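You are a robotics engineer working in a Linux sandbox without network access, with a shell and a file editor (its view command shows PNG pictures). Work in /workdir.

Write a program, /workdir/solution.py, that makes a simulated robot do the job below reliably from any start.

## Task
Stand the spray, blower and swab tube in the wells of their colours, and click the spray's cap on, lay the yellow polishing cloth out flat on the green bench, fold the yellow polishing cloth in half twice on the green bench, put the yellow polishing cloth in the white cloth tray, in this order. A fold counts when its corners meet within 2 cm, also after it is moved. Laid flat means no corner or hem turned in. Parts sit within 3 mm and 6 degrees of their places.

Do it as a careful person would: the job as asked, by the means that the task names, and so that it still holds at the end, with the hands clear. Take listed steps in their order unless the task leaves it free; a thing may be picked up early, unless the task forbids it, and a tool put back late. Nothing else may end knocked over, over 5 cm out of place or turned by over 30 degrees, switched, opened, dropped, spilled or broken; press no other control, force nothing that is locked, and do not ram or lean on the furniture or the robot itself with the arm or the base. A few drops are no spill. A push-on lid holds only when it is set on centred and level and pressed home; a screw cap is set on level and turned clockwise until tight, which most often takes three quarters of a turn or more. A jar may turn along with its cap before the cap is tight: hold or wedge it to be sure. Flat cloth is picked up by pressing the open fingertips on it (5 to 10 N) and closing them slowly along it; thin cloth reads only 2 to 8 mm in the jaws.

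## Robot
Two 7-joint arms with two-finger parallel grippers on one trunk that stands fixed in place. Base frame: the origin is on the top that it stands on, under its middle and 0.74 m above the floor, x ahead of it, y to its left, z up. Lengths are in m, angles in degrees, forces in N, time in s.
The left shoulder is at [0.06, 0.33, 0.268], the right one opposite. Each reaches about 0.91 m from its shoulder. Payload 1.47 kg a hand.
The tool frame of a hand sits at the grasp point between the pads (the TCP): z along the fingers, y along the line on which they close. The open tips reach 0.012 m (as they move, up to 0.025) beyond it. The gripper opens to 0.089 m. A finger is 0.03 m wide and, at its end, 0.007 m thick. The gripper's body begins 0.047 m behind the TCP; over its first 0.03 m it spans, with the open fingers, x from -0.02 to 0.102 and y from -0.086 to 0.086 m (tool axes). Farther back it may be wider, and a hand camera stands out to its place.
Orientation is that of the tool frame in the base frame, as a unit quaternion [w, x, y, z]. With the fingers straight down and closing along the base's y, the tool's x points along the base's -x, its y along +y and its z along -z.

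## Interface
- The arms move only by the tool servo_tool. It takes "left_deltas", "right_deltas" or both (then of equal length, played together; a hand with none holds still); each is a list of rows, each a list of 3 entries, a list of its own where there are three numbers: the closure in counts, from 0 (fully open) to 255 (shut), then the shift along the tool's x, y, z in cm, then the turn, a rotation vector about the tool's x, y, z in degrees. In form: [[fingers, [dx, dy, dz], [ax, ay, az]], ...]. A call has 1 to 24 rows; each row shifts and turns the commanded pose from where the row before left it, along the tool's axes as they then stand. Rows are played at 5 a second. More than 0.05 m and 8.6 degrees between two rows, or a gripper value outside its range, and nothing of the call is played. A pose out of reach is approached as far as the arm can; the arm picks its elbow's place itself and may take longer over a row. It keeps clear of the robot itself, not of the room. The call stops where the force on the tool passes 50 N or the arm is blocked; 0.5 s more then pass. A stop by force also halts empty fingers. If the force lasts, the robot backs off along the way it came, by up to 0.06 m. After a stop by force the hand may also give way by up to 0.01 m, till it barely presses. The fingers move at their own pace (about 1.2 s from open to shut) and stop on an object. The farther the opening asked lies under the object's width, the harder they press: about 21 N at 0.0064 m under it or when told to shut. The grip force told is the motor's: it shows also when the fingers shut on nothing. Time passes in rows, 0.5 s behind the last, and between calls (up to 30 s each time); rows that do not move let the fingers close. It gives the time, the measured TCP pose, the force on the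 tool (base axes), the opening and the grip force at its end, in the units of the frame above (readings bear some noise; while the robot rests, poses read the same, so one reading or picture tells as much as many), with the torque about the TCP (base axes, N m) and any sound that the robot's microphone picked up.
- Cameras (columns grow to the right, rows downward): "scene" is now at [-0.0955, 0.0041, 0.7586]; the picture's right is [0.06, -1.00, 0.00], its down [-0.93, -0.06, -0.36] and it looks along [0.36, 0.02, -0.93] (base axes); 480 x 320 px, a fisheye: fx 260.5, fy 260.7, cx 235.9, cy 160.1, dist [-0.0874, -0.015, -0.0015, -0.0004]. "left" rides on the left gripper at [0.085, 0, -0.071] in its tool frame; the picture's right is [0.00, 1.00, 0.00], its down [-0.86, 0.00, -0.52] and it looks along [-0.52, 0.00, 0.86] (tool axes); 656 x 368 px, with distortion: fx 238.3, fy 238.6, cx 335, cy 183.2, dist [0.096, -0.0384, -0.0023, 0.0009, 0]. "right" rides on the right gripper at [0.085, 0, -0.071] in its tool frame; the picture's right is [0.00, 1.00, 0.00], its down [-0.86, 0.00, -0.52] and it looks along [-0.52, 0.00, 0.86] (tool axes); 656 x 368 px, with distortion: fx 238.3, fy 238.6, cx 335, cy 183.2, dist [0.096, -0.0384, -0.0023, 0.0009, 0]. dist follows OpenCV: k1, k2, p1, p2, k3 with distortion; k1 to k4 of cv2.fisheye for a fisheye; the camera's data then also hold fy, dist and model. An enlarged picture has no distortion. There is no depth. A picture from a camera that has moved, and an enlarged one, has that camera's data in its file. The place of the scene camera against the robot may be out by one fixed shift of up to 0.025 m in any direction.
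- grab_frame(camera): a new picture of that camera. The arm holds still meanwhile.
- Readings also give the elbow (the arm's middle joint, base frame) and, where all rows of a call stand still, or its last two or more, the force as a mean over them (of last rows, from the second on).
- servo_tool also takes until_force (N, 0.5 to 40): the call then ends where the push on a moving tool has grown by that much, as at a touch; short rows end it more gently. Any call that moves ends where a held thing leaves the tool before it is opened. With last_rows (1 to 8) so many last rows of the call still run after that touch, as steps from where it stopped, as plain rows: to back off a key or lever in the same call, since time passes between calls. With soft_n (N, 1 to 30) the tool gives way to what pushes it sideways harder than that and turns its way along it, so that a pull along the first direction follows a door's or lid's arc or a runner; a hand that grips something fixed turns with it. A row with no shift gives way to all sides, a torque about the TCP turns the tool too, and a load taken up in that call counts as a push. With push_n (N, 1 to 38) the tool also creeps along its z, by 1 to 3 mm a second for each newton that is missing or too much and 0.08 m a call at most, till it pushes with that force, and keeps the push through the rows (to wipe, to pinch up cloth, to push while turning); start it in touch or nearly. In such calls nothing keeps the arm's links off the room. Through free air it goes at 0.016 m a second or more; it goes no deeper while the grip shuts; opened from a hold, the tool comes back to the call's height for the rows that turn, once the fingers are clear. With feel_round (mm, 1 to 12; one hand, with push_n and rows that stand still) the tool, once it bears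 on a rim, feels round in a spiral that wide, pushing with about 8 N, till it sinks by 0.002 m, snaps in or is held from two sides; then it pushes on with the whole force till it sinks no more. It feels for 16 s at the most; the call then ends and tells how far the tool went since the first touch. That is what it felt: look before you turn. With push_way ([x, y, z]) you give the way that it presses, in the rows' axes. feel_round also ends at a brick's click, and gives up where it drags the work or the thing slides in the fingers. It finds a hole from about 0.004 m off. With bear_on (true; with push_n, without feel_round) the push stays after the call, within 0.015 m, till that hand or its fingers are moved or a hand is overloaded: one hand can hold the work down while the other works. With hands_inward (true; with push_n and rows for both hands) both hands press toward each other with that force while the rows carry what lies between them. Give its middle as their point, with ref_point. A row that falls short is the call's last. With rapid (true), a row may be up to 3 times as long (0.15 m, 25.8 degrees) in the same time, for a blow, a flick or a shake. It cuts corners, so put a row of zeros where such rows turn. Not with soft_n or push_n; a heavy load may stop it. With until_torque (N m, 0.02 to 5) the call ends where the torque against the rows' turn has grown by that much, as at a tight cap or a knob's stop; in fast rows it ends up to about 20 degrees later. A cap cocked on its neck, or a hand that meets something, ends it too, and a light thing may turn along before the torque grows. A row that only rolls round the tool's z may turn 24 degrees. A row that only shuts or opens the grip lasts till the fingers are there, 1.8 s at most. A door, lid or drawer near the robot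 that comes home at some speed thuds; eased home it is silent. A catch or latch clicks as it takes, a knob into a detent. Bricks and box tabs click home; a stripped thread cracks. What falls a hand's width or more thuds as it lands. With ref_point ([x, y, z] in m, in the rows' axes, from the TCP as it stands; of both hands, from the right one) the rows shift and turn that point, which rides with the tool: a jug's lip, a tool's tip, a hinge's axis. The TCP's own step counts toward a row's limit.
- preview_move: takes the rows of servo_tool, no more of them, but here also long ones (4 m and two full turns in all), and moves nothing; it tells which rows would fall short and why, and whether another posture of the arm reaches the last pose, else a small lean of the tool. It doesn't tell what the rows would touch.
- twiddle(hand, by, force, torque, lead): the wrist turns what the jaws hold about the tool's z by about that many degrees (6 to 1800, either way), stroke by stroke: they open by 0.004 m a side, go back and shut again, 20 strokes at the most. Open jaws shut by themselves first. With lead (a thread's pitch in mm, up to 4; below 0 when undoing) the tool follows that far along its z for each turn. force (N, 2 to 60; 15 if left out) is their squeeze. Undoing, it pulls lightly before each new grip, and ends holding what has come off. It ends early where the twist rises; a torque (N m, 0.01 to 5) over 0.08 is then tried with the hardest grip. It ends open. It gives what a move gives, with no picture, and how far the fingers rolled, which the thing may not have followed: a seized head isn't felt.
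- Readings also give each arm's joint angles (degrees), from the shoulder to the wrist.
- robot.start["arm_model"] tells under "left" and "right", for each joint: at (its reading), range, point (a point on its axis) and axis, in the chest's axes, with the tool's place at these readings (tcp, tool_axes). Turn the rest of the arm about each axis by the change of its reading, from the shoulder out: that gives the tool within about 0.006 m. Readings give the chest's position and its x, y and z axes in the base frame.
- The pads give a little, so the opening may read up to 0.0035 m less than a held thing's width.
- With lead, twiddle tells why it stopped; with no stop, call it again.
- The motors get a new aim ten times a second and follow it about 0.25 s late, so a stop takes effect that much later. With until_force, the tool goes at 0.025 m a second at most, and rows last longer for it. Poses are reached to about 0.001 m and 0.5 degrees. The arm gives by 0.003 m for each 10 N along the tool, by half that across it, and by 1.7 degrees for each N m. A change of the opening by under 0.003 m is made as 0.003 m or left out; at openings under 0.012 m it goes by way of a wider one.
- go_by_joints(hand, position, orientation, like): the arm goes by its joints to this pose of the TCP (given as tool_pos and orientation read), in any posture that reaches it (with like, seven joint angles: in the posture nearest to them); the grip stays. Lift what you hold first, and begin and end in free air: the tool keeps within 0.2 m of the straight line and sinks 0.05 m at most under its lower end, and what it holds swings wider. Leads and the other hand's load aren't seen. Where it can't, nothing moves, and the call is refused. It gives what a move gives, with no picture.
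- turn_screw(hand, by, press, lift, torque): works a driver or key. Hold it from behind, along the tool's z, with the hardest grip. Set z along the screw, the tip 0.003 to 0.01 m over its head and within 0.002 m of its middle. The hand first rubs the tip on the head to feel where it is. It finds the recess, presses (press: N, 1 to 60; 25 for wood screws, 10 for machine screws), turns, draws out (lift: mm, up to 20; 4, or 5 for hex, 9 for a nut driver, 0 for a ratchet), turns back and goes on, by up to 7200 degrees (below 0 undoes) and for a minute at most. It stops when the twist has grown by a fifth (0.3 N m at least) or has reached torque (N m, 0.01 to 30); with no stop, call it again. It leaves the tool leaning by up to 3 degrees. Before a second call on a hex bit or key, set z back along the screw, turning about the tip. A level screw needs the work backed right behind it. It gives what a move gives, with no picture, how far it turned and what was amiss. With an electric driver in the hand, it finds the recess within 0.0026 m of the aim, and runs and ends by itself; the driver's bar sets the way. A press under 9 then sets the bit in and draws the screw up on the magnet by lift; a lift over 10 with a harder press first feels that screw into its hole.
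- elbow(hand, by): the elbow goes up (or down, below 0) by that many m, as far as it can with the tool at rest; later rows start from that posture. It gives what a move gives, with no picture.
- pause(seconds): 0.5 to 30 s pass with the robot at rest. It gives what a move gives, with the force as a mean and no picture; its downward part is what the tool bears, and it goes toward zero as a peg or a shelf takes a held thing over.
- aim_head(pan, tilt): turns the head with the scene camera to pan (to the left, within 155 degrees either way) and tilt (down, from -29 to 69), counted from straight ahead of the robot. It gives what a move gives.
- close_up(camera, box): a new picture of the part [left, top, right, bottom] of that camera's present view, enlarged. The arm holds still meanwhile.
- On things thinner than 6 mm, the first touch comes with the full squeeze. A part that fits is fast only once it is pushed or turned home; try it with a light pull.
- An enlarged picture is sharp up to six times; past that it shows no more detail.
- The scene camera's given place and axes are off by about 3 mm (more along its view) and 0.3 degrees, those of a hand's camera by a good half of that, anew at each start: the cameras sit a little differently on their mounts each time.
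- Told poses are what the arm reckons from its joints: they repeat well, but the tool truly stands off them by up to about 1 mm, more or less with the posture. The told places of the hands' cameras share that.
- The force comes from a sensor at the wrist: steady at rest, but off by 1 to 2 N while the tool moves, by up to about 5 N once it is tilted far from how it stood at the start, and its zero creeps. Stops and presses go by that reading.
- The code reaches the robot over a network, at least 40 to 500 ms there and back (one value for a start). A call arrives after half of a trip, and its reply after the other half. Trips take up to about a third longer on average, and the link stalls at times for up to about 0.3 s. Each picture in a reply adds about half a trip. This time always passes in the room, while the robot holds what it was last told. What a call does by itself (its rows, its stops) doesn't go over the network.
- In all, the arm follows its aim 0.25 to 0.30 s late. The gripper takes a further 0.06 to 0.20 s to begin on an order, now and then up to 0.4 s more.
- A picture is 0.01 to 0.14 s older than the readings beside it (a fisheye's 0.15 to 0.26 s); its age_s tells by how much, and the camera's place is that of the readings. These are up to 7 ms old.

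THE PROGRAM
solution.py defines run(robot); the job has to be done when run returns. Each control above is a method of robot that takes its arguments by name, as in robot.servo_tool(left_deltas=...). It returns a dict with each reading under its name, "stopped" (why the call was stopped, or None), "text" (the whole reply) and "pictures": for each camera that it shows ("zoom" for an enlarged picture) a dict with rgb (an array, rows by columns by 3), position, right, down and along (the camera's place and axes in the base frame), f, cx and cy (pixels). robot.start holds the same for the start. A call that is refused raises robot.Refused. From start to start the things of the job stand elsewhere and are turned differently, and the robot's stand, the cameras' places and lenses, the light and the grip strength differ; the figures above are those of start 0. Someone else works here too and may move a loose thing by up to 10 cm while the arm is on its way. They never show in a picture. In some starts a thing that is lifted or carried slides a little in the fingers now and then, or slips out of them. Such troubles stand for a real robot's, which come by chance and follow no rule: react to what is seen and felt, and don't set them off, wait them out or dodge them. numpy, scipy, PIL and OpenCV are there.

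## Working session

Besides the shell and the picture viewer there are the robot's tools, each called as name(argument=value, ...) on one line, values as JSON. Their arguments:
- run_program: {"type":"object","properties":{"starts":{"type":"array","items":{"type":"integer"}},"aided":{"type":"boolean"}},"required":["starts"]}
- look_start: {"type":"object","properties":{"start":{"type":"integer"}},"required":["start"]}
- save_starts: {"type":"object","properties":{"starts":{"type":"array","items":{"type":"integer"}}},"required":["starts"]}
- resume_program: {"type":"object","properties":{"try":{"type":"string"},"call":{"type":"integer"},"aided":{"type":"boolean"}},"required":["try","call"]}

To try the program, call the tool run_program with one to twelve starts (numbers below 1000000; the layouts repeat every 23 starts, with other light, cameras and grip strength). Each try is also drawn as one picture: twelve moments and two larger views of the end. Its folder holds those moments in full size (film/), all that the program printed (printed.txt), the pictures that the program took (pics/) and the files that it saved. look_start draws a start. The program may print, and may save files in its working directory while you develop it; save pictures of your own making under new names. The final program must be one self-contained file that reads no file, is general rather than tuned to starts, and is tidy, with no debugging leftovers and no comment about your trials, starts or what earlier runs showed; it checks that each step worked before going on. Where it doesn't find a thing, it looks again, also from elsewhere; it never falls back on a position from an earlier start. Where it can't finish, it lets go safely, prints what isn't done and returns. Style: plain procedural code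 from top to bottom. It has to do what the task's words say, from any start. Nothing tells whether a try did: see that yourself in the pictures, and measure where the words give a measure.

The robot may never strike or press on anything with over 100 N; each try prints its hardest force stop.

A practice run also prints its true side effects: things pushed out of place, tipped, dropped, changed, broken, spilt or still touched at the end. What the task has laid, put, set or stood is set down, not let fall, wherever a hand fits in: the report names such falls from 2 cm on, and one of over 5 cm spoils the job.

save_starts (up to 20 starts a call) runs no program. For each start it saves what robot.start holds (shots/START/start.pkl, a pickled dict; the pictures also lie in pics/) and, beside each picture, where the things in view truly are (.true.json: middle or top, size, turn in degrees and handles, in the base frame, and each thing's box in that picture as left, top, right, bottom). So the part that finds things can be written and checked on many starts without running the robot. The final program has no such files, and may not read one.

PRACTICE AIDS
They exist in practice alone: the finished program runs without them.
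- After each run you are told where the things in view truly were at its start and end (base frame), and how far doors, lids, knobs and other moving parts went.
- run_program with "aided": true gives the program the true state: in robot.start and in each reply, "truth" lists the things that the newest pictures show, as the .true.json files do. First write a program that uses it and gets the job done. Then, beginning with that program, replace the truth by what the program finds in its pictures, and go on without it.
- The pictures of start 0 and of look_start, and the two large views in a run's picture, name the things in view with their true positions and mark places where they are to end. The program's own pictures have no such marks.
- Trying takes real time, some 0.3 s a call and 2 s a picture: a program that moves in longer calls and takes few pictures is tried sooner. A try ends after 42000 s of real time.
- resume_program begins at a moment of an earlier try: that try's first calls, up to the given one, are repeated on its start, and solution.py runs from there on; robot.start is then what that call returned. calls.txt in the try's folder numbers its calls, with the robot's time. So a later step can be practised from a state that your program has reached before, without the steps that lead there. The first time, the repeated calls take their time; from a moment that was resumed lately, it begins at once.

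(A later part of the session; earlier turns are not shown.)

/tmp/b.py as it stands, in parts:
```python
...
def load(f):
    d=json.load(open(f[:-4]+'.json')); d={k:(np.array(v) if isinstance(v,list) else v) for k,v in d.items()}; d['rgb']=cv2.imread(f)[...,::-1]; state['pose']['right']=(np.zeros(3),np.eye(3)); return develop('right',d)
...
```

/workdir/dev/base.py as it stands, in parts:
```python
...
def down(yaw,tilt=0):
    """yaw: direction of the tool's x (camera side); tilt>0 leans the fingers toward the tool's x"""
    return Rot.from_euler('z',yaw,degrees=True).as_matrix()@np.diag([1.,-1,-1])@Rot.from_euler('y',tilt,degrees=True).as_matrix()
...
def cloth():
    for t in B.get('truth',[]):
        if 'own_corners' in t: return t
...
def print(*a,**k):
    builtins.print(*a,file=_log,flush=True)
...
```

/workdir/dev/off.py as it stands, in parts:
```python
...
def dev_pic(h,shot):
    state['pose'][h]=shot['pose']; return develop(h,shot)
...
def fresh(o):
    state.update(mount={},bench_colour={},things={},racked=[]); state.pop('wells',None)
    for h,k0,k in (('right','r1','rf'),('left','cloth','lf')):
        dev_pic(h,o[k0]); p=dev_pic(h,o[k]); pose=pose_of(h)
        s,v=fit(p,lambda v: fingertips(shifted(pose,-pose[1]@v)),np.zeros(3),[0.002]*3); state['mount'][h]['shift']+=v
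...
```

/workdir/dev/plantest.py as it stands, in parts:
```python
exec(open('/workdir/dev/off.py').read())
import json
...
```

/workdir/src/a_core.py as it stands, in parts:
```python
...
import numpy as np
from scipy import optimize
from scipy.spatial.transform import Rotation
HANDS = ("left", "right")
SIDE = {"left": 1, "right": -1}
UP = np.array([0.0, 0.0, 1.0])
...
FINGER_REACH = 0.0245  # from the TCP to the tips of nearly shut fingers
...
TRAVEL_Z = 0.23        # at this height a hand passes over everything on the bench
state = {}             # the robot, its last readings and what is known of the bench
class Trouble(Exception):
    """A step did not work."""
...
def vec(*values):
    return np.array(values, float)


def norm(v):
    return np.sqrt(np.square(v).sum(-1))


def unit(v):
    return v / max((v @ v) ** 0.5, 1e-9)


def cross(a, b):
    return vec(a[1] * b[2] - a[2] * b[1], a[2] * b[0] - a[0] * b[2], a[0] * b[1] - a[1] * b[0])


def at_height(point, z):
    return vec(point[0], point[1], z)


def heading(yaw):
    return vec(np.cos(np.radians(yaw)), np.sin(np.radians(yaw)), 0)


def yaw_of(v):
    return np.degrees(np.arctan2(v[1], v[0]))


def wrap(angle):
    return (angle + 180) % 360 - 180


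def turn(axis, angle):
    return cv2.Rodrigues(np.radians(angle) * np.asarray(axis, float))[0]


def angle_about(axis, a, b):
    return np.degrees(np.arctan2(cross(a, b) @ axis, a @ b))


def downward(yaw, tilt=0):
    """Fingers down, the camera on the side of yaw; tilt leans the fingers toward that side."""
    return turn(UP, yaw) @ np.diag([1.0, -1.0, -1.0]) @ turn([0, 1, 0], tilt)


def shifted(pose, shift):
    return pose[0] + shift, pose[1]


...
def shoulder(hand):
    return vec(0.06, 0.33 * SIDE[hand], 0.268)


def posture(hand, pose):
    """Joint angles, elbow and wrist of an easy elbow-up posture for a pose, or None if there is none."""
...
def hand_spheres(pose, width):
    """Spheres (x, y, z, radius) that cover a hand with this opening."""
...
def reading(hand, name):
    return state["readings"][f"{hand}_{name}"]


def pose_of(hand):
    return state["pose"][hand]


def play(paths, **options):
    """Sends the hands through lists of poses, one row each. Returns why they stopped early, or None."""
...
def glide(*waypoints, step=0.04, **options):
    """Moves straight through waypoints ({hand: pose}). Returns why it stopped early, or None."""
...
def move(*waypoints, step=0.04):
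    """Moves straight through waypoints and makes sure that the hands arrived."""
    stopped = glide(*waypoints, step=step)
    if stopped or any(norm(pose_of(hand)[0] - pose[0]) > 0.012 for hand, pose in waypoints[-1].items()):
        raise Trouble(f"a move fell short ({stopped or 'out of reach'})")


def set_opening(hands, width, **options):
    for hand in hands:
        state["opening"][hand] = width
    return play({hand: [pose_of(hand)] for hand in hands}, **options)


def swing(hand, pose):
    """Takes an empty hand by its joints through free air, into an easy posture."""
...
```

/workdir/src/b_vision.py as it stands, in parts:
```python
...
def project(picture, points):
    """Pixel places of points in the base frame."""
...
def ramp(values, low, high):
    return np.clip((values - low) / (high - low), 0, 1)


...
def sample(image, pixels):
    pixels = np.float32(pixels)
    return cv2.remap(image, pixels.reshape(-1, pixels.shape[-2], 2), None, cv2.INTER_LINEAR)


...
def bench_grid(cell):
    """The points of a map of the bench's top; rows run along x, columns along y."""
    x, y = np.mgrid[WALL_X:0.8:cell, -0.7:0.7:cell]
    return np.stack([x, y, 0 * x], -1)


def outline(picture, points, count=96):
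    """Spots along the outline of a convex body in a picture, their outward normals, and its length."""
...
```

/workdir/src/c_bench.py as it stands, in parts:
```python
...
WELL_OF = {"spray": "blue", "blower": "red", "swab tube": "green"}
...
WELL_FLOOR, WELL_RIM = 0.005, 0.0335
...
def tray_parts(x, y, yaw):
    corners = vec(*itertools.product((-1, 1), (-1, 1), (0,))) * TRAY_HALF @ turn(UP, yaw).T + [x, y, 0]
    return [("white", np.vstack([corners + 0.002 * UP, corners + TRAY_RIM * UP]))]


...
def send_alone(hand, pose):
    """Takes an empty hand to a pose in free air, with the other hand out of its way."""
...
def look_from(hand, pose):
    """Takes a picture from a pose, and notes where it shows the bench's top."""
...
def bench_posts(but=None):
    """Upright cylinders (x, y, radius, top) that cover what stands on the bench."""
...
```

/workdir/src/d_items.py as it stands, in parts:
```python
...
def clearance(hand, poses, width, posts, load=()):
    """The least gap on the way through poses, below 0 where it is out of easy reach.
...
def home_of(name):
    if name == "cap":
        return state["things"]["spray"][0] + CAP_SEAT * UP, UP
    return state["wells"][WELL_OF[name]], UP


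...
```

View /workdir/runs/013_start10/film.png

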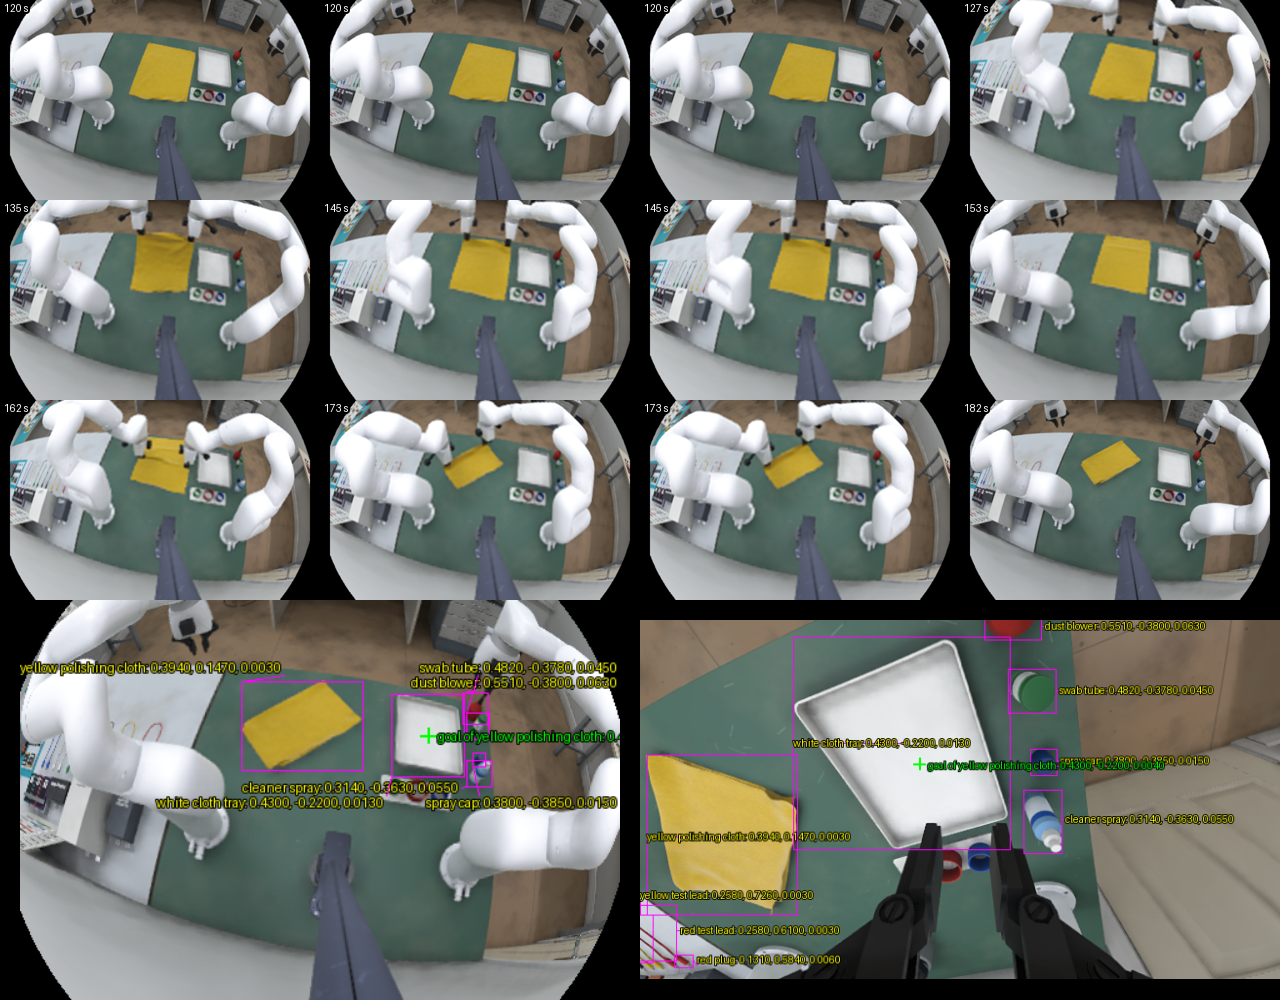

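```bash
cd /workdir; cat > src/e_cloth.py <<'E'


# ---------------------------------------------------------------- seeing the cloth

CLOTH = (0.29, 0.37)   # its short and its long side
CELL = 0.002           # the spacing of the points of its outline


def free_area():
    """The limits (near, far, right, left) of the bench's clear part, beside the tray and the rack."""
    top = cv2.morphologyEx(np.uint8(state["bench"]), cv2.MORPH_OPEN, np.ones((7, 7)))
    grid = bench_grid(0.005)
    beside = max(tray_parts(*state["tray"])[0][1][:, 1].max(), *(well[1] + 0.035 for well in state["wells"].values()))
    return 0.13, grid[top.sum(1) > 20, 0, 0].max(), beside, grid[0, top.sum(0) > 20, 1].max()


def cloth_outline(picture, z=0.003):
    """Evenly spaced points around the cloth, counterclockwise, or None."""
    grid = bench_grid(CELL)
    _, far, _, left = free_area()
    yellow = sample(picture["colour"]["yellow"], project(picture, grid + z * UP)) > 0.6
    yellow &= (grid[..., 0] < far + 0.01) & (grid[..., 1] < left + 0.01) & (grid[..., 1] > state["tray"][1] - 0.2)
    borders, _ = cv2.findContours(cv2.morphologyEx(np.uint8(yellow), cv2.MORPH_OPEN, np.ones((3, 3))),
                                  cv2.RETR_EXTERNAL, cv2.CHAIN_APPROX_NONE)
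    border = max(borders, key=cv2.contourArea, default=None)
    if border is None or cv2.contourArea(border) * CELL**2 < 0.006:
        return None
    points = ndimage.gaussian_filter1d(grid[border[:, 0, 1], border[:, 0, 0]], 1, axis=0, mode="wrap")
    points = points if area_of(points) > 0 else points[::-1]
    way = np.cumsum(norm(points - np.roll(points, 1, 0)))
    return np.transpose([np.interp(np.arange(0, way[-1], CELL), way, values, period=way[-1]) for values in points.T])


def area_of(points):
    return np.cross(points, np.roll(points, -1, 0))[:, 2].sum() / 2


def look_at_cloth():
    """The cloth's outline as seen from above."""
    for hand, point, yaw, tilt in (("left", (0.48, 0.16, 0.42), 0, 5), ("right", (0.40, -0.12, 0.40), 60, 15),
                                   ("left", (0.42, 0.10, 0.30), -30, -15)):
        points = cloth_outline(look_from(hand, (vec(*point), downward(yaw, tilt))))
        if points is not None:
            return points
    raise Trouble("the cloth was not found")


def line_through(points):
    """The middle and the direction of a run of points, and how far they stray from that line."""
    middle = points.mean(0)
    way = np.linalg.svd(points - middle, full_matrices=False)[2][0]
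    return middle, way * np.sign(way @ (points[-1] - points[0])), np.std((points - middle) @ cross(UP, way))


def find_tips(points):
    """The jutting spots of an outline, each with the ways of its two edges and how much it is like a true corner."""
    ahead, behind = np.roll(points, -8, 0) - points, points - np.roll(points, 8, 0)
    bend = np.degrees(np.arctan2(np.cross(behind, ahead)[:, 2], (behind * ahead).sum(1)))
    tips = []
    for index in np.flatnonzero((bend > 35) & (bend == ndimage.maximum_filter1d(bend, 19, mode="wrap"))):
        (_, onward, stray_a), (_, back, stray_b) = (
            line_through(points.take(index + way * np.arange(3, 19), 0, mode="wrap")) for way in (1, -1))
        angle = angle_about(UP, onward, back) % 360
        worth = (ramp(-abs(angle - 88), -50, -12) * (0.4 + 0.6 * ramp(bend[index], 45, 75))
                 * (0.5 + 0.5 * ramp(-max(stray_a, stray_b), -0.002, -0.0006)))
        tips.append(dict(index=index, point=points[index], onward=onward, back=back, angle=angle, worth=worth))
    return tips


def fit_rectangle(points):
    """The corners of the four-sided figure whose sides follow the outline best, counterclockwise."""
    corners = np.c_[cv2.boxPoints(cv2.minAreaRect(np.float32(points[:, :2]))), np.zeros(4)]
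    corners = corners if area_of(corners) > 0 else corners[::-1]
    sides = []
    for a, b in zip(corners, np.roll(corners, -1, 0)):
        along, inward = (points - a) @ (b - a) / norm(b - a) ** 2, (points - a) @ cross(UP, unit(b - a))
        run = points[(np.abs(along - 0.5) < 0.42) & (inward < 0.045)]
        if len(run) < 10:
            return corners
        sides.append(line_through(run[np.argsort(run @ (b - a))]))
    return np.array([a + u * cross(b - a, v)[2] / cross(u, v)[2]
                     for (a, u, _), (b, v, _) in zip(sides[-1:] + sides, sides)])


def shape_of(points):
    """The corners of the outline's rectangle, its sides' lengths, and how far the outline strays from it."""
    corners = fit_rectangle(points)
    polygon = np.float32(corners[:, :2])
    stray = max(abs(cv2.pointPolygonTest(polygon, point[:2].tolist(), True)) for point in points)
    missing = max(norm(points - corner).min() for corner in corners)
    return corners, norm(np.roll(corners, -1, 0) - corners), max(stray, missing)


def is_flat(points):
    _, sides, stray = shape_of(points)
    log('flat?', sides, stray, area_of(points) / np.prod(CLOTH))
    return stray < 0.014 and np.all(np.sort(sides) > np.repeat(CLOTH, 2) - 0.018)


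# ---------------------------------------------------------------- holding the cloth

PINCH = 0.04           # the opening with which flat cloth is pinched


def leaning(hand, tips, yaw):
    """The pose with the fingertips at a point, the fingers as nearly straight down as the arm's reach allows."""
    out = at_height(tips - shoulder(hand), 0)
    reach = np.clip(norm(out), 0.235 + 0.42 * tips[2], 0.07 + np.sqrt(0.615**2 - tips[2] ** 2))
    lean = np.degrees(np.arcsin(np.clip((reach - norm(out)) / 0.247, -0.9, 0.9)))
    axes = turn(cross(UP, unit(out)), lean) @ downward(yaw)
    return tips - FINGER_REACH * axes[:, 2], axes


def arm_spheres(hand, pose):
    _, elbow, wrist = posture(hand, pose)
    links = np.vstack([np.linspace(shoulder(hand), elbow, 4), np.linspace(elbow, wrist, 6)])
    return np.vstack([hand_spheres(pose, PINCH), np.c_[links, np.full(len(links), 0.055)]])


def is_clear(waypoints):
    """Whether the hands can go through waypoints in easy postures, clear of each other and of the bench's things."""
    posts = bench_posts()
    if any(clearance(hand, [point[hand] for point in waypoints], PINCH, posts) < 0.004 for hand in waypoints[0]):
        return False
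    for point in waypoints if len(waypoints[0]) == 2 else []:
        a, b = (arm_spheres(hand, point[hand]) for hand in HANDS)
        if (norm(a[:, None, :3] - b[:, :3]) - a[:, None, 3] - b[:, 3]).min() < 0.012:
            return False
    return True


def poses_at(grips, middle, yaw, half=0.0):
    """The poses of hands that hold the cloth on a line with this yaw; grips tells each hand's own turn from it."""
    return {hand: leaning(hand, middle + SIDE[hand] * half * heading(yaw), yaw + own) for hand, own in grips.items()}


def through(grips, stations):
    """Waypoints through stations (middle, yaw, half), close enough together to follow their curve."""
    waypoints = []
    for a, b in zip(stations, stations[1:]):
        swept = wrap(b[1] - a[1])
        count = 1 + int(max(norm(b[0] - a[0]) / 0.07, abs(swept) / 15))
        waypoints += [poses_at(grips, a[0] + share * (b[0] - a[0]), a[1] + share * swept, a[2] + share * (b[2] - a[2]))
                      for share in np.arange(count) / count]
    return waypoints + [poses_at(grips, *stations[-1])]


def laying(end, way, drop, run_up):
    """The points through which hanging cloth is drawn along way, so that it comes to lie behind end.

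    Its lower edge is first swept flat over the bench, lest it roll under."""
    return [end - (drop + run_up + 0.01) * way + (drop + 0.02) * UP,
            end - (drop - 0.02 + 0.15 * run_up) * way + (drop - 0.02) * UP,
            end - 0.045 * way + 0.035 * UP, end + 0.008 * UP]


def pinch(poses, width=PINCH):
    """Presses the open fingertips on the cloth and shuts them. Returns whether each hand has cloth."""
    for hand in poses:
        state["opening"][hand] = width
    move({hand: shifted(pose, 0.045 * UP) for hand, pose in poses.items()}, step=0.03)
    glide({hand: shifted(pose, 0.012 * UP) for hand, pose in poses.items()}, poses, step=0.008)
    for hand in poses:
        set_opening([hand], 0, push_n=8)
    log('pinched', [reading(hand, "width") for hand in poses])
    return has_cloth(poses)


def has_cloth(hands):
    return all(reading(hand, "width") > 0.0009 for hand in hands)


def let_go(hands, way):
    """Opens the fingers a little and draws them up off the cloth."""
    for hand in hands:
        state["opening"][hand] = min(reading(hand, "width") + 0.018, PINCH)
    play({hand: [pose_of(hand)] for hand in hands})
    glide({hand: shifted(pose_of(hand), 0.01 * way + 0.035 * UP) for hand in hands}, step=0.01)
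    glide({hand: leaning(hand, at_height(pose_of(hand)[0], TRAVEL_Z - 0.02), yaw_of(pose_of(hand)[1][:, 0]))
           for hand in hands})


def hover_over(poses):
    """Brings the hands to travel height over these poses."""
    above = {hand: leaning(hand, at_height(pose[0], TRAVEL_Z - 0.02), yaw_of(pose[1][:, 0])) for hand, pose in poses.items()}
    for hand, pose in above.items():
        send_alone(hand, pose) if hand == next(iter(above)) else swing(hand, pose)


def draw(waypoints, step=0.025):
    """Carries the cloth through waypoints. Returns whether the hands got through and still have it."""
    return not glide(*waypoints, step=step) and has_cloth(waypoints[0])


def set_down(hands):
    """Lowers whatever the hands still hold to the bench, and lets go."""
    if any(has_cloth([hand]) for hand in hands):
        near, far, right, left = free_area()
        for hand in hands:
            tips = np.clip(pose_of(hand)[0], (near + 0.17, right + 0.04, 0.02), (far - 0.06, left - 0.08, 0.02))
            glide({hand: leaning(hand, tips, yaw_of(pose_of(hand)[1][:, 0]))}, step=0.03)
    let_go(hands, np.zeros(3))


# ---------------------------------------------------------------- spreading the cloth

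def corner_pinch(tip, toward):
    """Where to pinch a tip, and the way along the hem that leads more nearly toward a point."""
    hem, other = sorted((tip["onward"], tip["back"]), key=lambda way: -way @ (toward - tip["point"]))
    inward = cross(UP, hem) * (1 if hem is tip["onward"] else -1)
    return tip["point"] + 0.015 * hem + 0.009 * inward, hem


def rank_pairs(points, released):
    """Pairs of tips, with first those most likely to be two ends of one hem."""
    ranked = []
    for a, b in itertools.permutations(find_tips(points), 2):
        chord = b["point"] - a["point"]
        run = points.take(range(a["index"], b["index"] + len(points) * (b["index"] < a["index"])), 0, mode="wrap")
        if norm(chord) > 0.13 and 2 * len(run) <= len(points) + 1:
            straight = ramp(-np.abs((run - a["point"]) @ cross(UP, unit(chord))).max(), -0.06, -0.015)
            side = max(ramp(-abs(norm(chord) - length + 0.008), -0.05, -0.015) for length in CLOTH)
            again = sum(any(norm(tip["point"] - spot) < 0.05 for spot in released) for tip in (a, b))
            ranked.append((a["worth"] + b["worth"] + side * (0.4 + 0.6 * straight) + min(norm(chord), 0.3)
                           + 0.25 * side * (norm(chord) > np.mean(CLOTH) - 0.01) - (0, 0.2, 0.9)[again], a, b))
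    ranked.sort(key=lambda pair: -pair[0])
    log('pairs', [(round(w, 2), a['point'][:2].round(2).tolist(), b['point'][:2].round(2).tolist()) for w, a, b in ranked[:3]])
    return [pair[1:] for pair in ranked]


def spreading(grips, half, away):
    """The waypoints that lay down cloth held by two stretched hands, away from the robot or toward it, or None."""
    near, far, right, left = free_area()
    drop = np.interp(2 * half, (0.27, 0.32, 0.36, 0.42), (CLOTH[1] - 0.01, CLOTH[0] - 0.01, CLOTH[0] - 0.01, 0.23))
    y = min(right + max(half, 0.13) + 0.05, (right + left) / 2)
    end = vec(far - 0.04 if away else far - 0.03 - drop, y, 0)
    for run_up in (0.09, 0.06, 0.03, 0.0, -0.03):
        way = laying(end, heading(0 if away else 180), drop, run_up)
        waypoints = through(grips, [(point, 90, half) for point in way])
        if way[0][0] > near + 0.02 and is_clear(waypoints):
            return waypoints
    return None


def plan_spread(a, b):
    """How two hands can pinch the tips a and b (counterclockwise), hang the cloth up and lay it down, or None.

    The cloth is laid down with the outer fingers leading, so that its hem is not left turned in."""
    (first, hem_a), (second, hem_b) = corner_pinch(a, b["point"]), corner_pinch(b, a["point"])
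    options = [(True, {"right": (first, hem_a), "left": (second, -hem_b)}),
               (False, {"left": (first, -hem_a), "right": (second, hem_b)})]
    near, far, right, left = free_area()
    for away, spots in sorted(options, key=lambda option: option[1]["right"][0][1] - option[1]["left"][0][1]):
        line = spots["left"][0] - spots["right"][0]
        middle, yaw, half = spots["right"][0] + line / 2, yaw_of(line), norm(line) / 2
        for turns in ((0, 0), (180, 0), (0, 180), (180, 180)):
            grips = dict(zip(HANDS, turns))
            poses = {hand: (spot + (FINGER_REACH + 0.0015) * UP, downward(yaw_of(hem) + grips[hand]))
                     for hand, (spot, hem) in spots.items()}
            hung = vec(0.4, (right + left) / 2 - 0.04, 0.34), 90, half
            lift = through(grips, [(middle + 0.1 * UP, yaw, half), (middle + 0.24 * UP, yaw, half), hung])
            if is_clear([poses] + lift) and all(spreading(grips, max(half, side / 2 - 0.018), away) for side in CLOTH):
                return dict(poses=poses, grips=grips, lift=lift, hung=hung, away=away)
    return None


def stretch(grips, middle, yaw, half):
    """Draws the hands apart till the cloth between them is taut. Returns half their distance then."""
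    glide(*(poses_at(grips, middle, yaw, wider) for wider in np.arange(half, 0.24, 0.02)), step=0.01, until_force=2.5)
    tips = [pose_of(hand)[0] + FINGER_REACH * pose_of(hand)[1][:, 2] for hand in HANDS]
    return norm(tips[0] - tips[1]) / 2 - 0.004


def spread_once(plan):
    """Hangs the cloth from two hands and lays it down. Returns where the hands let it go."""
    grips = plan["grips"]
    hover_over(plan["poses"])
    if pinch(plan["poses"]) and draw(plan["lift"]):
        half = stretch(grips, *plan["hung"])
        log('stretched', 2 * half, [reading(hand, "width") for hand in HANDS])
        waypoints = spreading(grips, half, plan["away"]) or spreading(grips, half, not plan["away"])
        if waypoints and has_cloth(HANDS) and draw(waypoints):
            let_go(HANDS, heading(0 if plan["away"] else 180))
            return [at_height(pose[0], 0) for pose in waypoints[-1].values()]
    set_down(HANDS)
    return []


def spread_cloth():
    """Lays the cloth out flat. Returns its outline."""
    released = []
    for _ in range(12):
        points = look_at_cloth()
        if is_flat(points):
            return points
        plan = next(filter(None, (plan_spread(*pair) for pair in rank_pairs(points, released))), None)
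        if plan is None:
            raise Trouble("no way to take the cloth")
        released = spread_once(plan)
    raise Trouble("the cloth could not be laid out flat")
E
sed -i 's/^from scipy import optimize/from scipy import ndimage, optimize/' src/a_core.py
cat > /tmp/c.py <<'E'
exec(open('/workdir/dev/off.py').read())
def log(*a): print('   ',*a)
ims=[]
for s in (1,2,6,7,9,12,16,17,18,19,21,22):
    o=pickle.load(open(f'runs/016_start{s}/out.pkl','rb')); fresh(o)
    p=dev_pic('left',o['cloth']); T=o['truth']; c=vec(*T['bench']['top']); tray=c+[0.22,-0.22,0]
    state['tray']=vec(tray[0],tray[1],0); state['wells']={k:tray+[-0.189,d,WELL_FLOOR] for k,d in (('green',.095),('red',.034),('blue',-.029))}
    state['things']={n:home_of(n) for n in WELL_OF}
    state['bench']=sample(p["colour"]["bench"], project(p, bench_grid(0.005))) > 0.5
    pts=cloth_outline(p); t=time.time(); print(s,c,np.round(free_area(),3))
    for k,pair in enumerate(rank_pairs(pts,[])):
        pl=plan_spread(*pair)
        if pl: print('    plan',k,pl['grips'],pl['away'],round(time.time()-t,1)); break
    else: print('    none',time.time()-t); pl=None
    m=pts.mean(0); x,y=np.mgrid[m[0]+.15:m[0]-.15:-.001,m[1]+.15:m[1]-.15:-.001]
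    im=np.ascontiguousarray(sample(np.float32(p['rgb']),project(p,np.stack([x,y,0*x+.003],-1))).astype(np.uint8)[...,::-1])
    U=lambda q:(int((m[1]+.15-q[1])*1000),int((m[0]+.15-q[0])*1000))
    for q in pts: im[U(q)[1],U(q)[0]]=255
    for t in find_tips(pts): cv2.putText(im,f"{t['worth']*9.9:.0f}"[:2],U(t['point']),0,.5,(0,0,255),1)
    if pl:
        for h,(q,R) in pl['poses'].items(): cv2.line(im,U(q-R[:,1]*.02),U(q+R[:,1]*.02),(255,0,0) if h=='left' else (255,0,255),2)
    ims.append(im[:300,:300])
cv2.imwrite('/tmp/m.png',np.vstack([np.hstack(ims[i:i+4]) for i in (0,4,8)]))
E
python3 /tmp/c.py | grep -v pairs
```

```text
1 [0.21 0.05 0.  ] [ 0.13  0.6  -0.04  0.49]
    none 1.125626802444458
2 [0.21 0.   0.  ] [ 0.13  0.6  -0.09  0.44]
    none 2.031435966491699
6 [0.21 0.   0.  ] [ 0.13  0.6  -0.09  0.44]
    none 1.3191473484039307
7 [ 0.16 -0.05  0.  ] [ 0.13  0.56 -0.14  0.39]
    none 1.0173444747924805
9 [0.16 0.   0.  ] [ 0.13  0.56 -0.09  0.44]
    none 1.4895026683807373
12 [0.21 0.05 0.  ] [ 0.13  0.6  -0.04  0.49]
    none 1.0965750217437744
16 [0.21 0.   0.  ] [ 0.13  0.6  -0.09  0.44]
    none 0.8937523365020752
17 [0.21 0.   0.  ] [ 0.13   0.595 -0.09   0.44 ]
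    none 1.4325487613677979
18 [ 0.21 -0.05  0.  ] [ 0.13   0.595 -0.14   0.39 ]
    none 1.1222338676452637
19 [0.21 0.05 0.  ] [ 0.13  0.6  -0.04  0.49]
    none 1.721005916595459
21 [0.21 0.   0.  ] [ 0.13  0.6  -0.09  0.44]
    none 0.769812822341919
22 [0.21 0.   0.  ] [ 0.13   0.6   -0.09   0.445]
    none 0.5986413955688477
```

View /tmp/m.png

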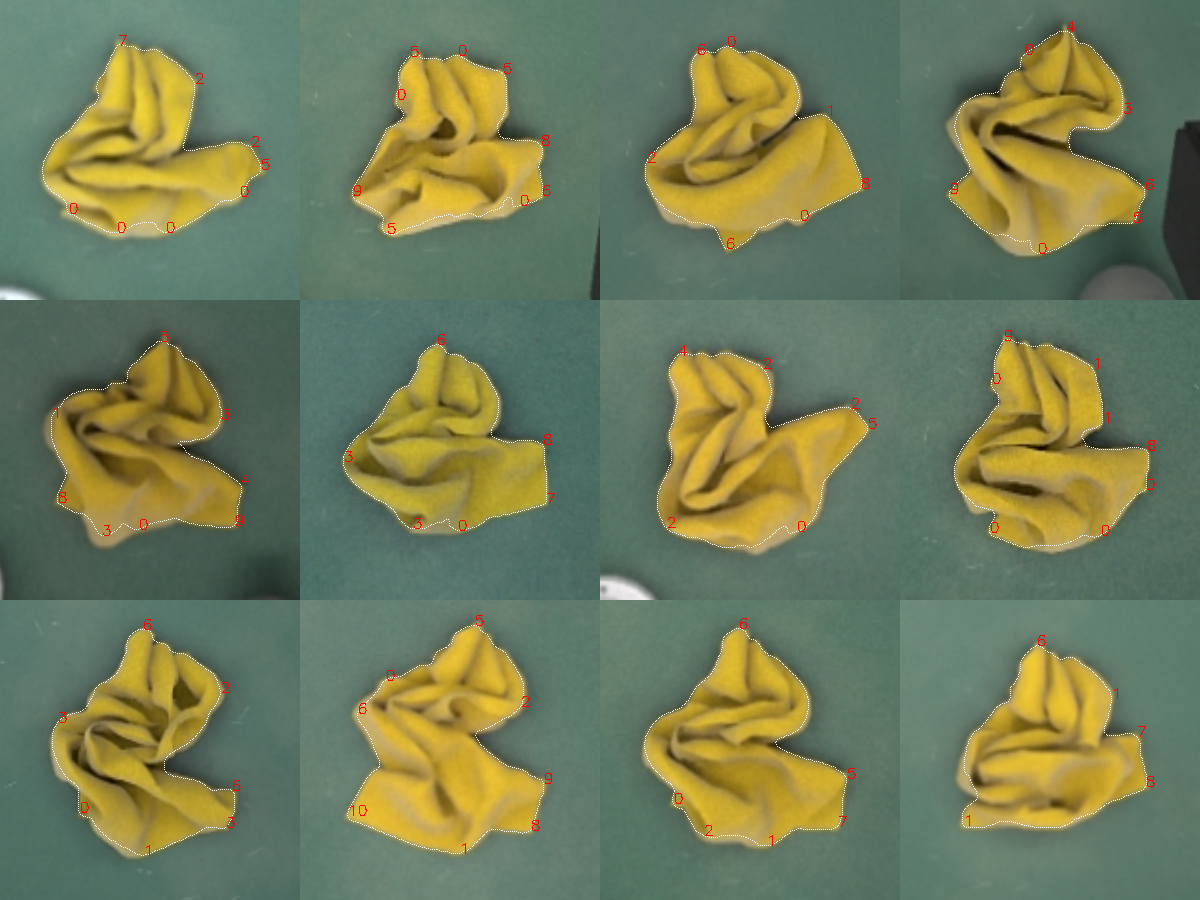

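```bash
cd /workdir; wc -l src/*; cat src/a_core.py
```

```text
  246 src/a_core.py
  171 src/b_vision.py
  229 src/c_bench.py
  318 src/d_items.py
  300 src/e_cloth.py
 1264 total
"""Racks a spray, a blower and a swab tube, caps the spray, then spreads, folds and stows a cloth.

Lengths are in m and angles in degrees. A pose is a pair (position, rotation matrix) in the base frame.
"""
import itertools

import cv2
import numpy as np
from scipy import ndimage, optimize
from scipy.spatial.transform import Rotation

HANDS = ("left", "right")
SIDE = {"left": 1, "right": -1}
UP = np.array([0.0, 0.0, 1.0])
OPEN = 0.0888
FINGER_REACH = 0.0245  # from the TCP to the tips of nearly shut fingers
WALL_X = -0.19
TRAVEL_Z = 0.23        # at this height a hand passes over everything on the bench

state = {}             # the robot, its last readings and what is known of the bench


class Trouble(Exception):
    """A step did not work."""


# ---------------------------------------------------------------- geometry

def vec(*values):
    return np.array(values, float)


def norm(v):
    return np.sqrt(np.square(v).sum(-1))


def unit(v):
    return v / max((v @ v) ** 0.5, 1e-9)


def cross(a, b):
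    return vec(a[1] * b[2] - a[2] * b[1], a[2] * b[0] - a[0] * b[2], a[0] * b[1] - a[1] * b[0])


def at_height(point, z):
    return vec(point[0], point[1], z)


def heading(yaw):
    return vec(np.cos(np.radians(yaw)), np.sin(np.radians(yaw)), 0)


def yaw_of(v):
    return np.degrees(np.arctan2(v[1], v[0]))


def wrap(angle):
    return (angle + 180) % 360 - 180


def turn(axis, angle):
    return cv2.Rodrigues(np.radians(angle) * np.asarray(axis, float))[0]


def angle_about(axis, a, b):
    return np.degrees(np.arctan2(cross(a, b) @ axis, a @ b))


def downward(yaw, tilt=0):
    """Fingers down, the camera on the side of yaw; tilt leans the fingers toward that side."""
    return turn(UP, yaw) @ np.diag([1.0, -1.0, -1.0]) @ turn([0, 1, 0], tilt)


def shifted(pose, shift):
    return pose[0] + shift, pose[1]


def between(a, b, share):
    spin = Rotation.from_matrix(a[1].T @ b[1]).as_rotvec()
    return a[0] + (b[0] - a[0]) * share, a[1] @ cv2.Rodrigues(spin * share)[0]


def turn_between(a, b):
    return np.degrees(np.arccos(np.clip((np.trace(a[1].T @ b[1]) - 1) / 2, -1, 1)))


# ---------------------------------------------------------------- reach and clearance

def shoulder(hand):
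    return vec(0.06, 0.33 * SIDE[hand], 0.268)


def posture(hand, pose):
    """Joint angles, elbow and wrist of an easy elbow-up posture for a pose, or None if there is none."""
    upper, fore = 0.2977, 0.3512
    along = pose[1][:, 2]
    knuckle = pose[0] - 0.247 * along - shoulder(hand)
    offset = unit(cross(along, cross(UP, knuckle)))
    for _ in range(12):
        wrist = knuckle - 0.076 * offset
        out, span = unit(at_height(wrist, 0)), min(max(norm(wrist), 0.1), 0.645)
        lean = np.arctan2(wrist @ out, wrist[2]) - np.arccos((upper**2 + span**2 - fore**2) / (2 * upper * span))
        elbow = upper * (out * np.sin(lean) + UP * np.cos(lean))
        slope = np.arctan2((wrist - elbow) @ out, (wrist - elbow)[2]) + np.radians(12.75)
        forearm = out * np.sin(slope) + UP * np.cos(slope)
        wanted = unit(forearm - (forearm @ along) * along)
        wanted *= np.sign(wanted @ cross(along, cross(UP, out)))
        miss, offset = norm(wanted - offset), unit(offset + 1.5 * wanted)
        if miss < 0.01:
            break
    hinge, mirror, j2 = cross(offset, along), -SIDE[hand], np.degrees(lean) - 10.16
    joints = vec(mirror * yaw_of(out), j2, 0, (np.degrees(slope) - j2) % 360,
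                 mirror * angle_about(forearm, cross(UP, out), hinge), angle_about(hinge, forearm, along),
                 mirror * angle_about(along, offset, pose[1][:, 0]))
    easy = (miss < 0.05 and span < 0.635 and abs(joints[0]) < 125 and joints[3] < 177 and abs(joints[4]) < 75
            and -85 < joints[5] < 165 and abs(joints[6]) < 166 and shoulder(hand)[0] + elbow[0] > WALL_X + 0.135)
    return (joints, shoulder(hand) + elbow, shoulder(hand) + wrist) if easy else None


def hand_spheres(pose, width):
    """Spheres (x, y, z, radius) that cover a hand with this opening."""
    tip = FINGER_REACH - 0.012 * (width / OPEN) ** 3
    spheres = [(0.091, 0, -0.083, 0.023), (0.055, 0, -0.11, 0.012), (-0.045, 0, -0.1, 0.025),
               (0, 0, -0.072, 0.026), (0, 0, -0.17, 0.042), (0, 0, -0.225, 0.048)]
    for s in (-1, 1):
        spheres += [(0, s * 0.027, -0.072, 0.026), (0, s * 0.017, -0.115, 0.037),
                    (0, s * (0.042 + 0.34 * width), -0.056, 0.016), (0, s * (width / 2 + 0.008), -0.025, 0.015)]
        spheres += [(x, s * (width / 2 + 0.005), z, 0.007) for x in (-0.009, 0.009) for z in (tip - 0.006, 0)]
    spheres = np.array(spheres)
    return np.c_[pose[0] + spheres[:, :3] @ pose[1].T, spheres[:, 3]]


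def gap_to_posts(spheres, posts):
    """The least gap between spheres and upright cylinders (x, y, radius, top)."""
    posts = np.array(posts, float).reshape(-1, 4)
    aside = norm(spheres[:, None, :2] - posts[:, :2]) - posts[:, 2]
    above = spheres[:, None, 2] - posts[:, 3]
    gaps = np.hypot(np.maximum(aside, 0), np.maximum(above, 0)) - spheres[:, None, 3]
    return gaps.min(initial=1.0)


def robot_posts():
    return [(0, 0, 0.05, 1.0)] + [(*shoulder(hand)[:2], 0.065, 0.36) for hand in HANDS]


def backed_off(pose, distance):
    return shifted(pose, -distance * pose[1][:, 2])


def raised(pose, z):
    return at_height(pose[0], max(z, pose[0][2])), pose[1]


def unfolded(hand, pose, radius=0.3):
    """A pose shifted outward till the wrist is this far from the shoulder, lest the elbow swing back to the wall."""
    wrist = at_height(backed_off(pose, 0.247)[0] - shoulder(hand), 0)
    return shifted(pose, max(radius - norm(wrist), 0) * unit(wrist))


def approach(hand, pose):
    """The poses from travel height down to a pose."""
    return [unfolded(hand, raised(backed_off(pose, 0.1), TRAVEL_Z)), shifted(backed_off(pose, 0.045), 0.03 * UP),
            backed_off(pose, 0.025), pose]


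# ---------------------------------------------------------------- moving

def command(name, **arguments):
    robot = state["robot"]
    try:
        reply = getattr(robot, name)(**arguments)
    except robot.Refused as refusal:
        raise Trouble(f"{name} was refused: {refusal}")
    if "left_tool_pos" in reply:
        take_readings(reply)
    state["heard"] += str(reply.get("heard") or "")
    return reply


def take_readings(reply):
    state["readings"] = reply
    for hand in HANDS:
        w, x, y, z = reading(hand, "orientation")
        state["pose"][hand] = vec(*reading(hand, "tool_pos")), Rotation.from_quat([x, y, z, w]).as_matrix()


def reading(hand, name):
    return state["readings"][f"{hand}_{name}"]


def pose_of(hand):
    return state["pose"][hand]


def play(paths, **options):
    """Sends the hands through lists of poses, one row each. Returns why they stopped early, or None."""
    rows = {}
    for hand, path in paths.items():
        closure = int(round(255 * (1 - state["opening"][hand] / OPEN)))
        rows[hand] = [[closure, (100 * a[1].T @ (b[0] - a[0])).tolist(),
                       Rotation.from_matrix(a[1].T @ b[1]).as_rotvec(degrees=True).tolist()]
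                      for a, b in zip([pose_of(hand)] + path, path)]
    for first in range(0, len(path), 24):
        part = {f"{hand}_deltas": rows[hand][first:first + 24] for hand in rows}
        stopped = command("servo_tool", **part, **options)["stopped"]
        if stopped:
            return stopped
    return None


def glide(*waypoints, step=0.04, **options):
    """Moves straight through waypoints ({hand: pose}). Returns why it stopped early, or None."""
    last = {hand: pose_of(hand) for hand in waypoints[0]}
    paths = {hand: [] for hand in last}
    for goal in waypoints:
        count = 1 + int(max(max(norm(goal[hand][0] - last[hand][0]) / step,
                                turn_between(last[hand], goal[hand]) / 8) for hand in goal))
        for hand in goal:
            paths[hand] += [between(last[hand], goal[hand], (k + 1) / count) for k in range(count)]
        last = goal
    return play(paths, **options)


def move(*waypoints, step=0.04):
    """Moves straight through waypoints and makes sure that the hands arrived."""
    stopped = glide(*waypoints, step=step)
    if stopped or any(norm(pose_of(hand)[0] - pose[0]) > 0.012 for hand, pose in waypoints[-1].items()):
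        raise Trouble(f"a move fell short ({stopped or 'out of reach'})")


def set_opening(hands, width, **options):
    for hand in hands:
        state["opening"][hand] = width
    return play({hand: [pose_of(hand)] for hand in hands}, **options)


def swing(hand, pose):
    """Takes an empty hand by its joints through free air, into an easy posture."""
    x, y, z, w = Rotation.from_matrix(pose[1]).as_quat().tolist()
    easy = posture(hand, pose)
    if easy is None:
        raise Trouble("a pose is out of easy reach")
    stopped = command("go_by_joints", hand=hand, position=pose[0].tolist(), orientation=[w, x, y, z],
                      like=easy[0].tolist())["stopped"]
    if stopped:
        raise Trouble(f"a move fell short ({stopped})")
```

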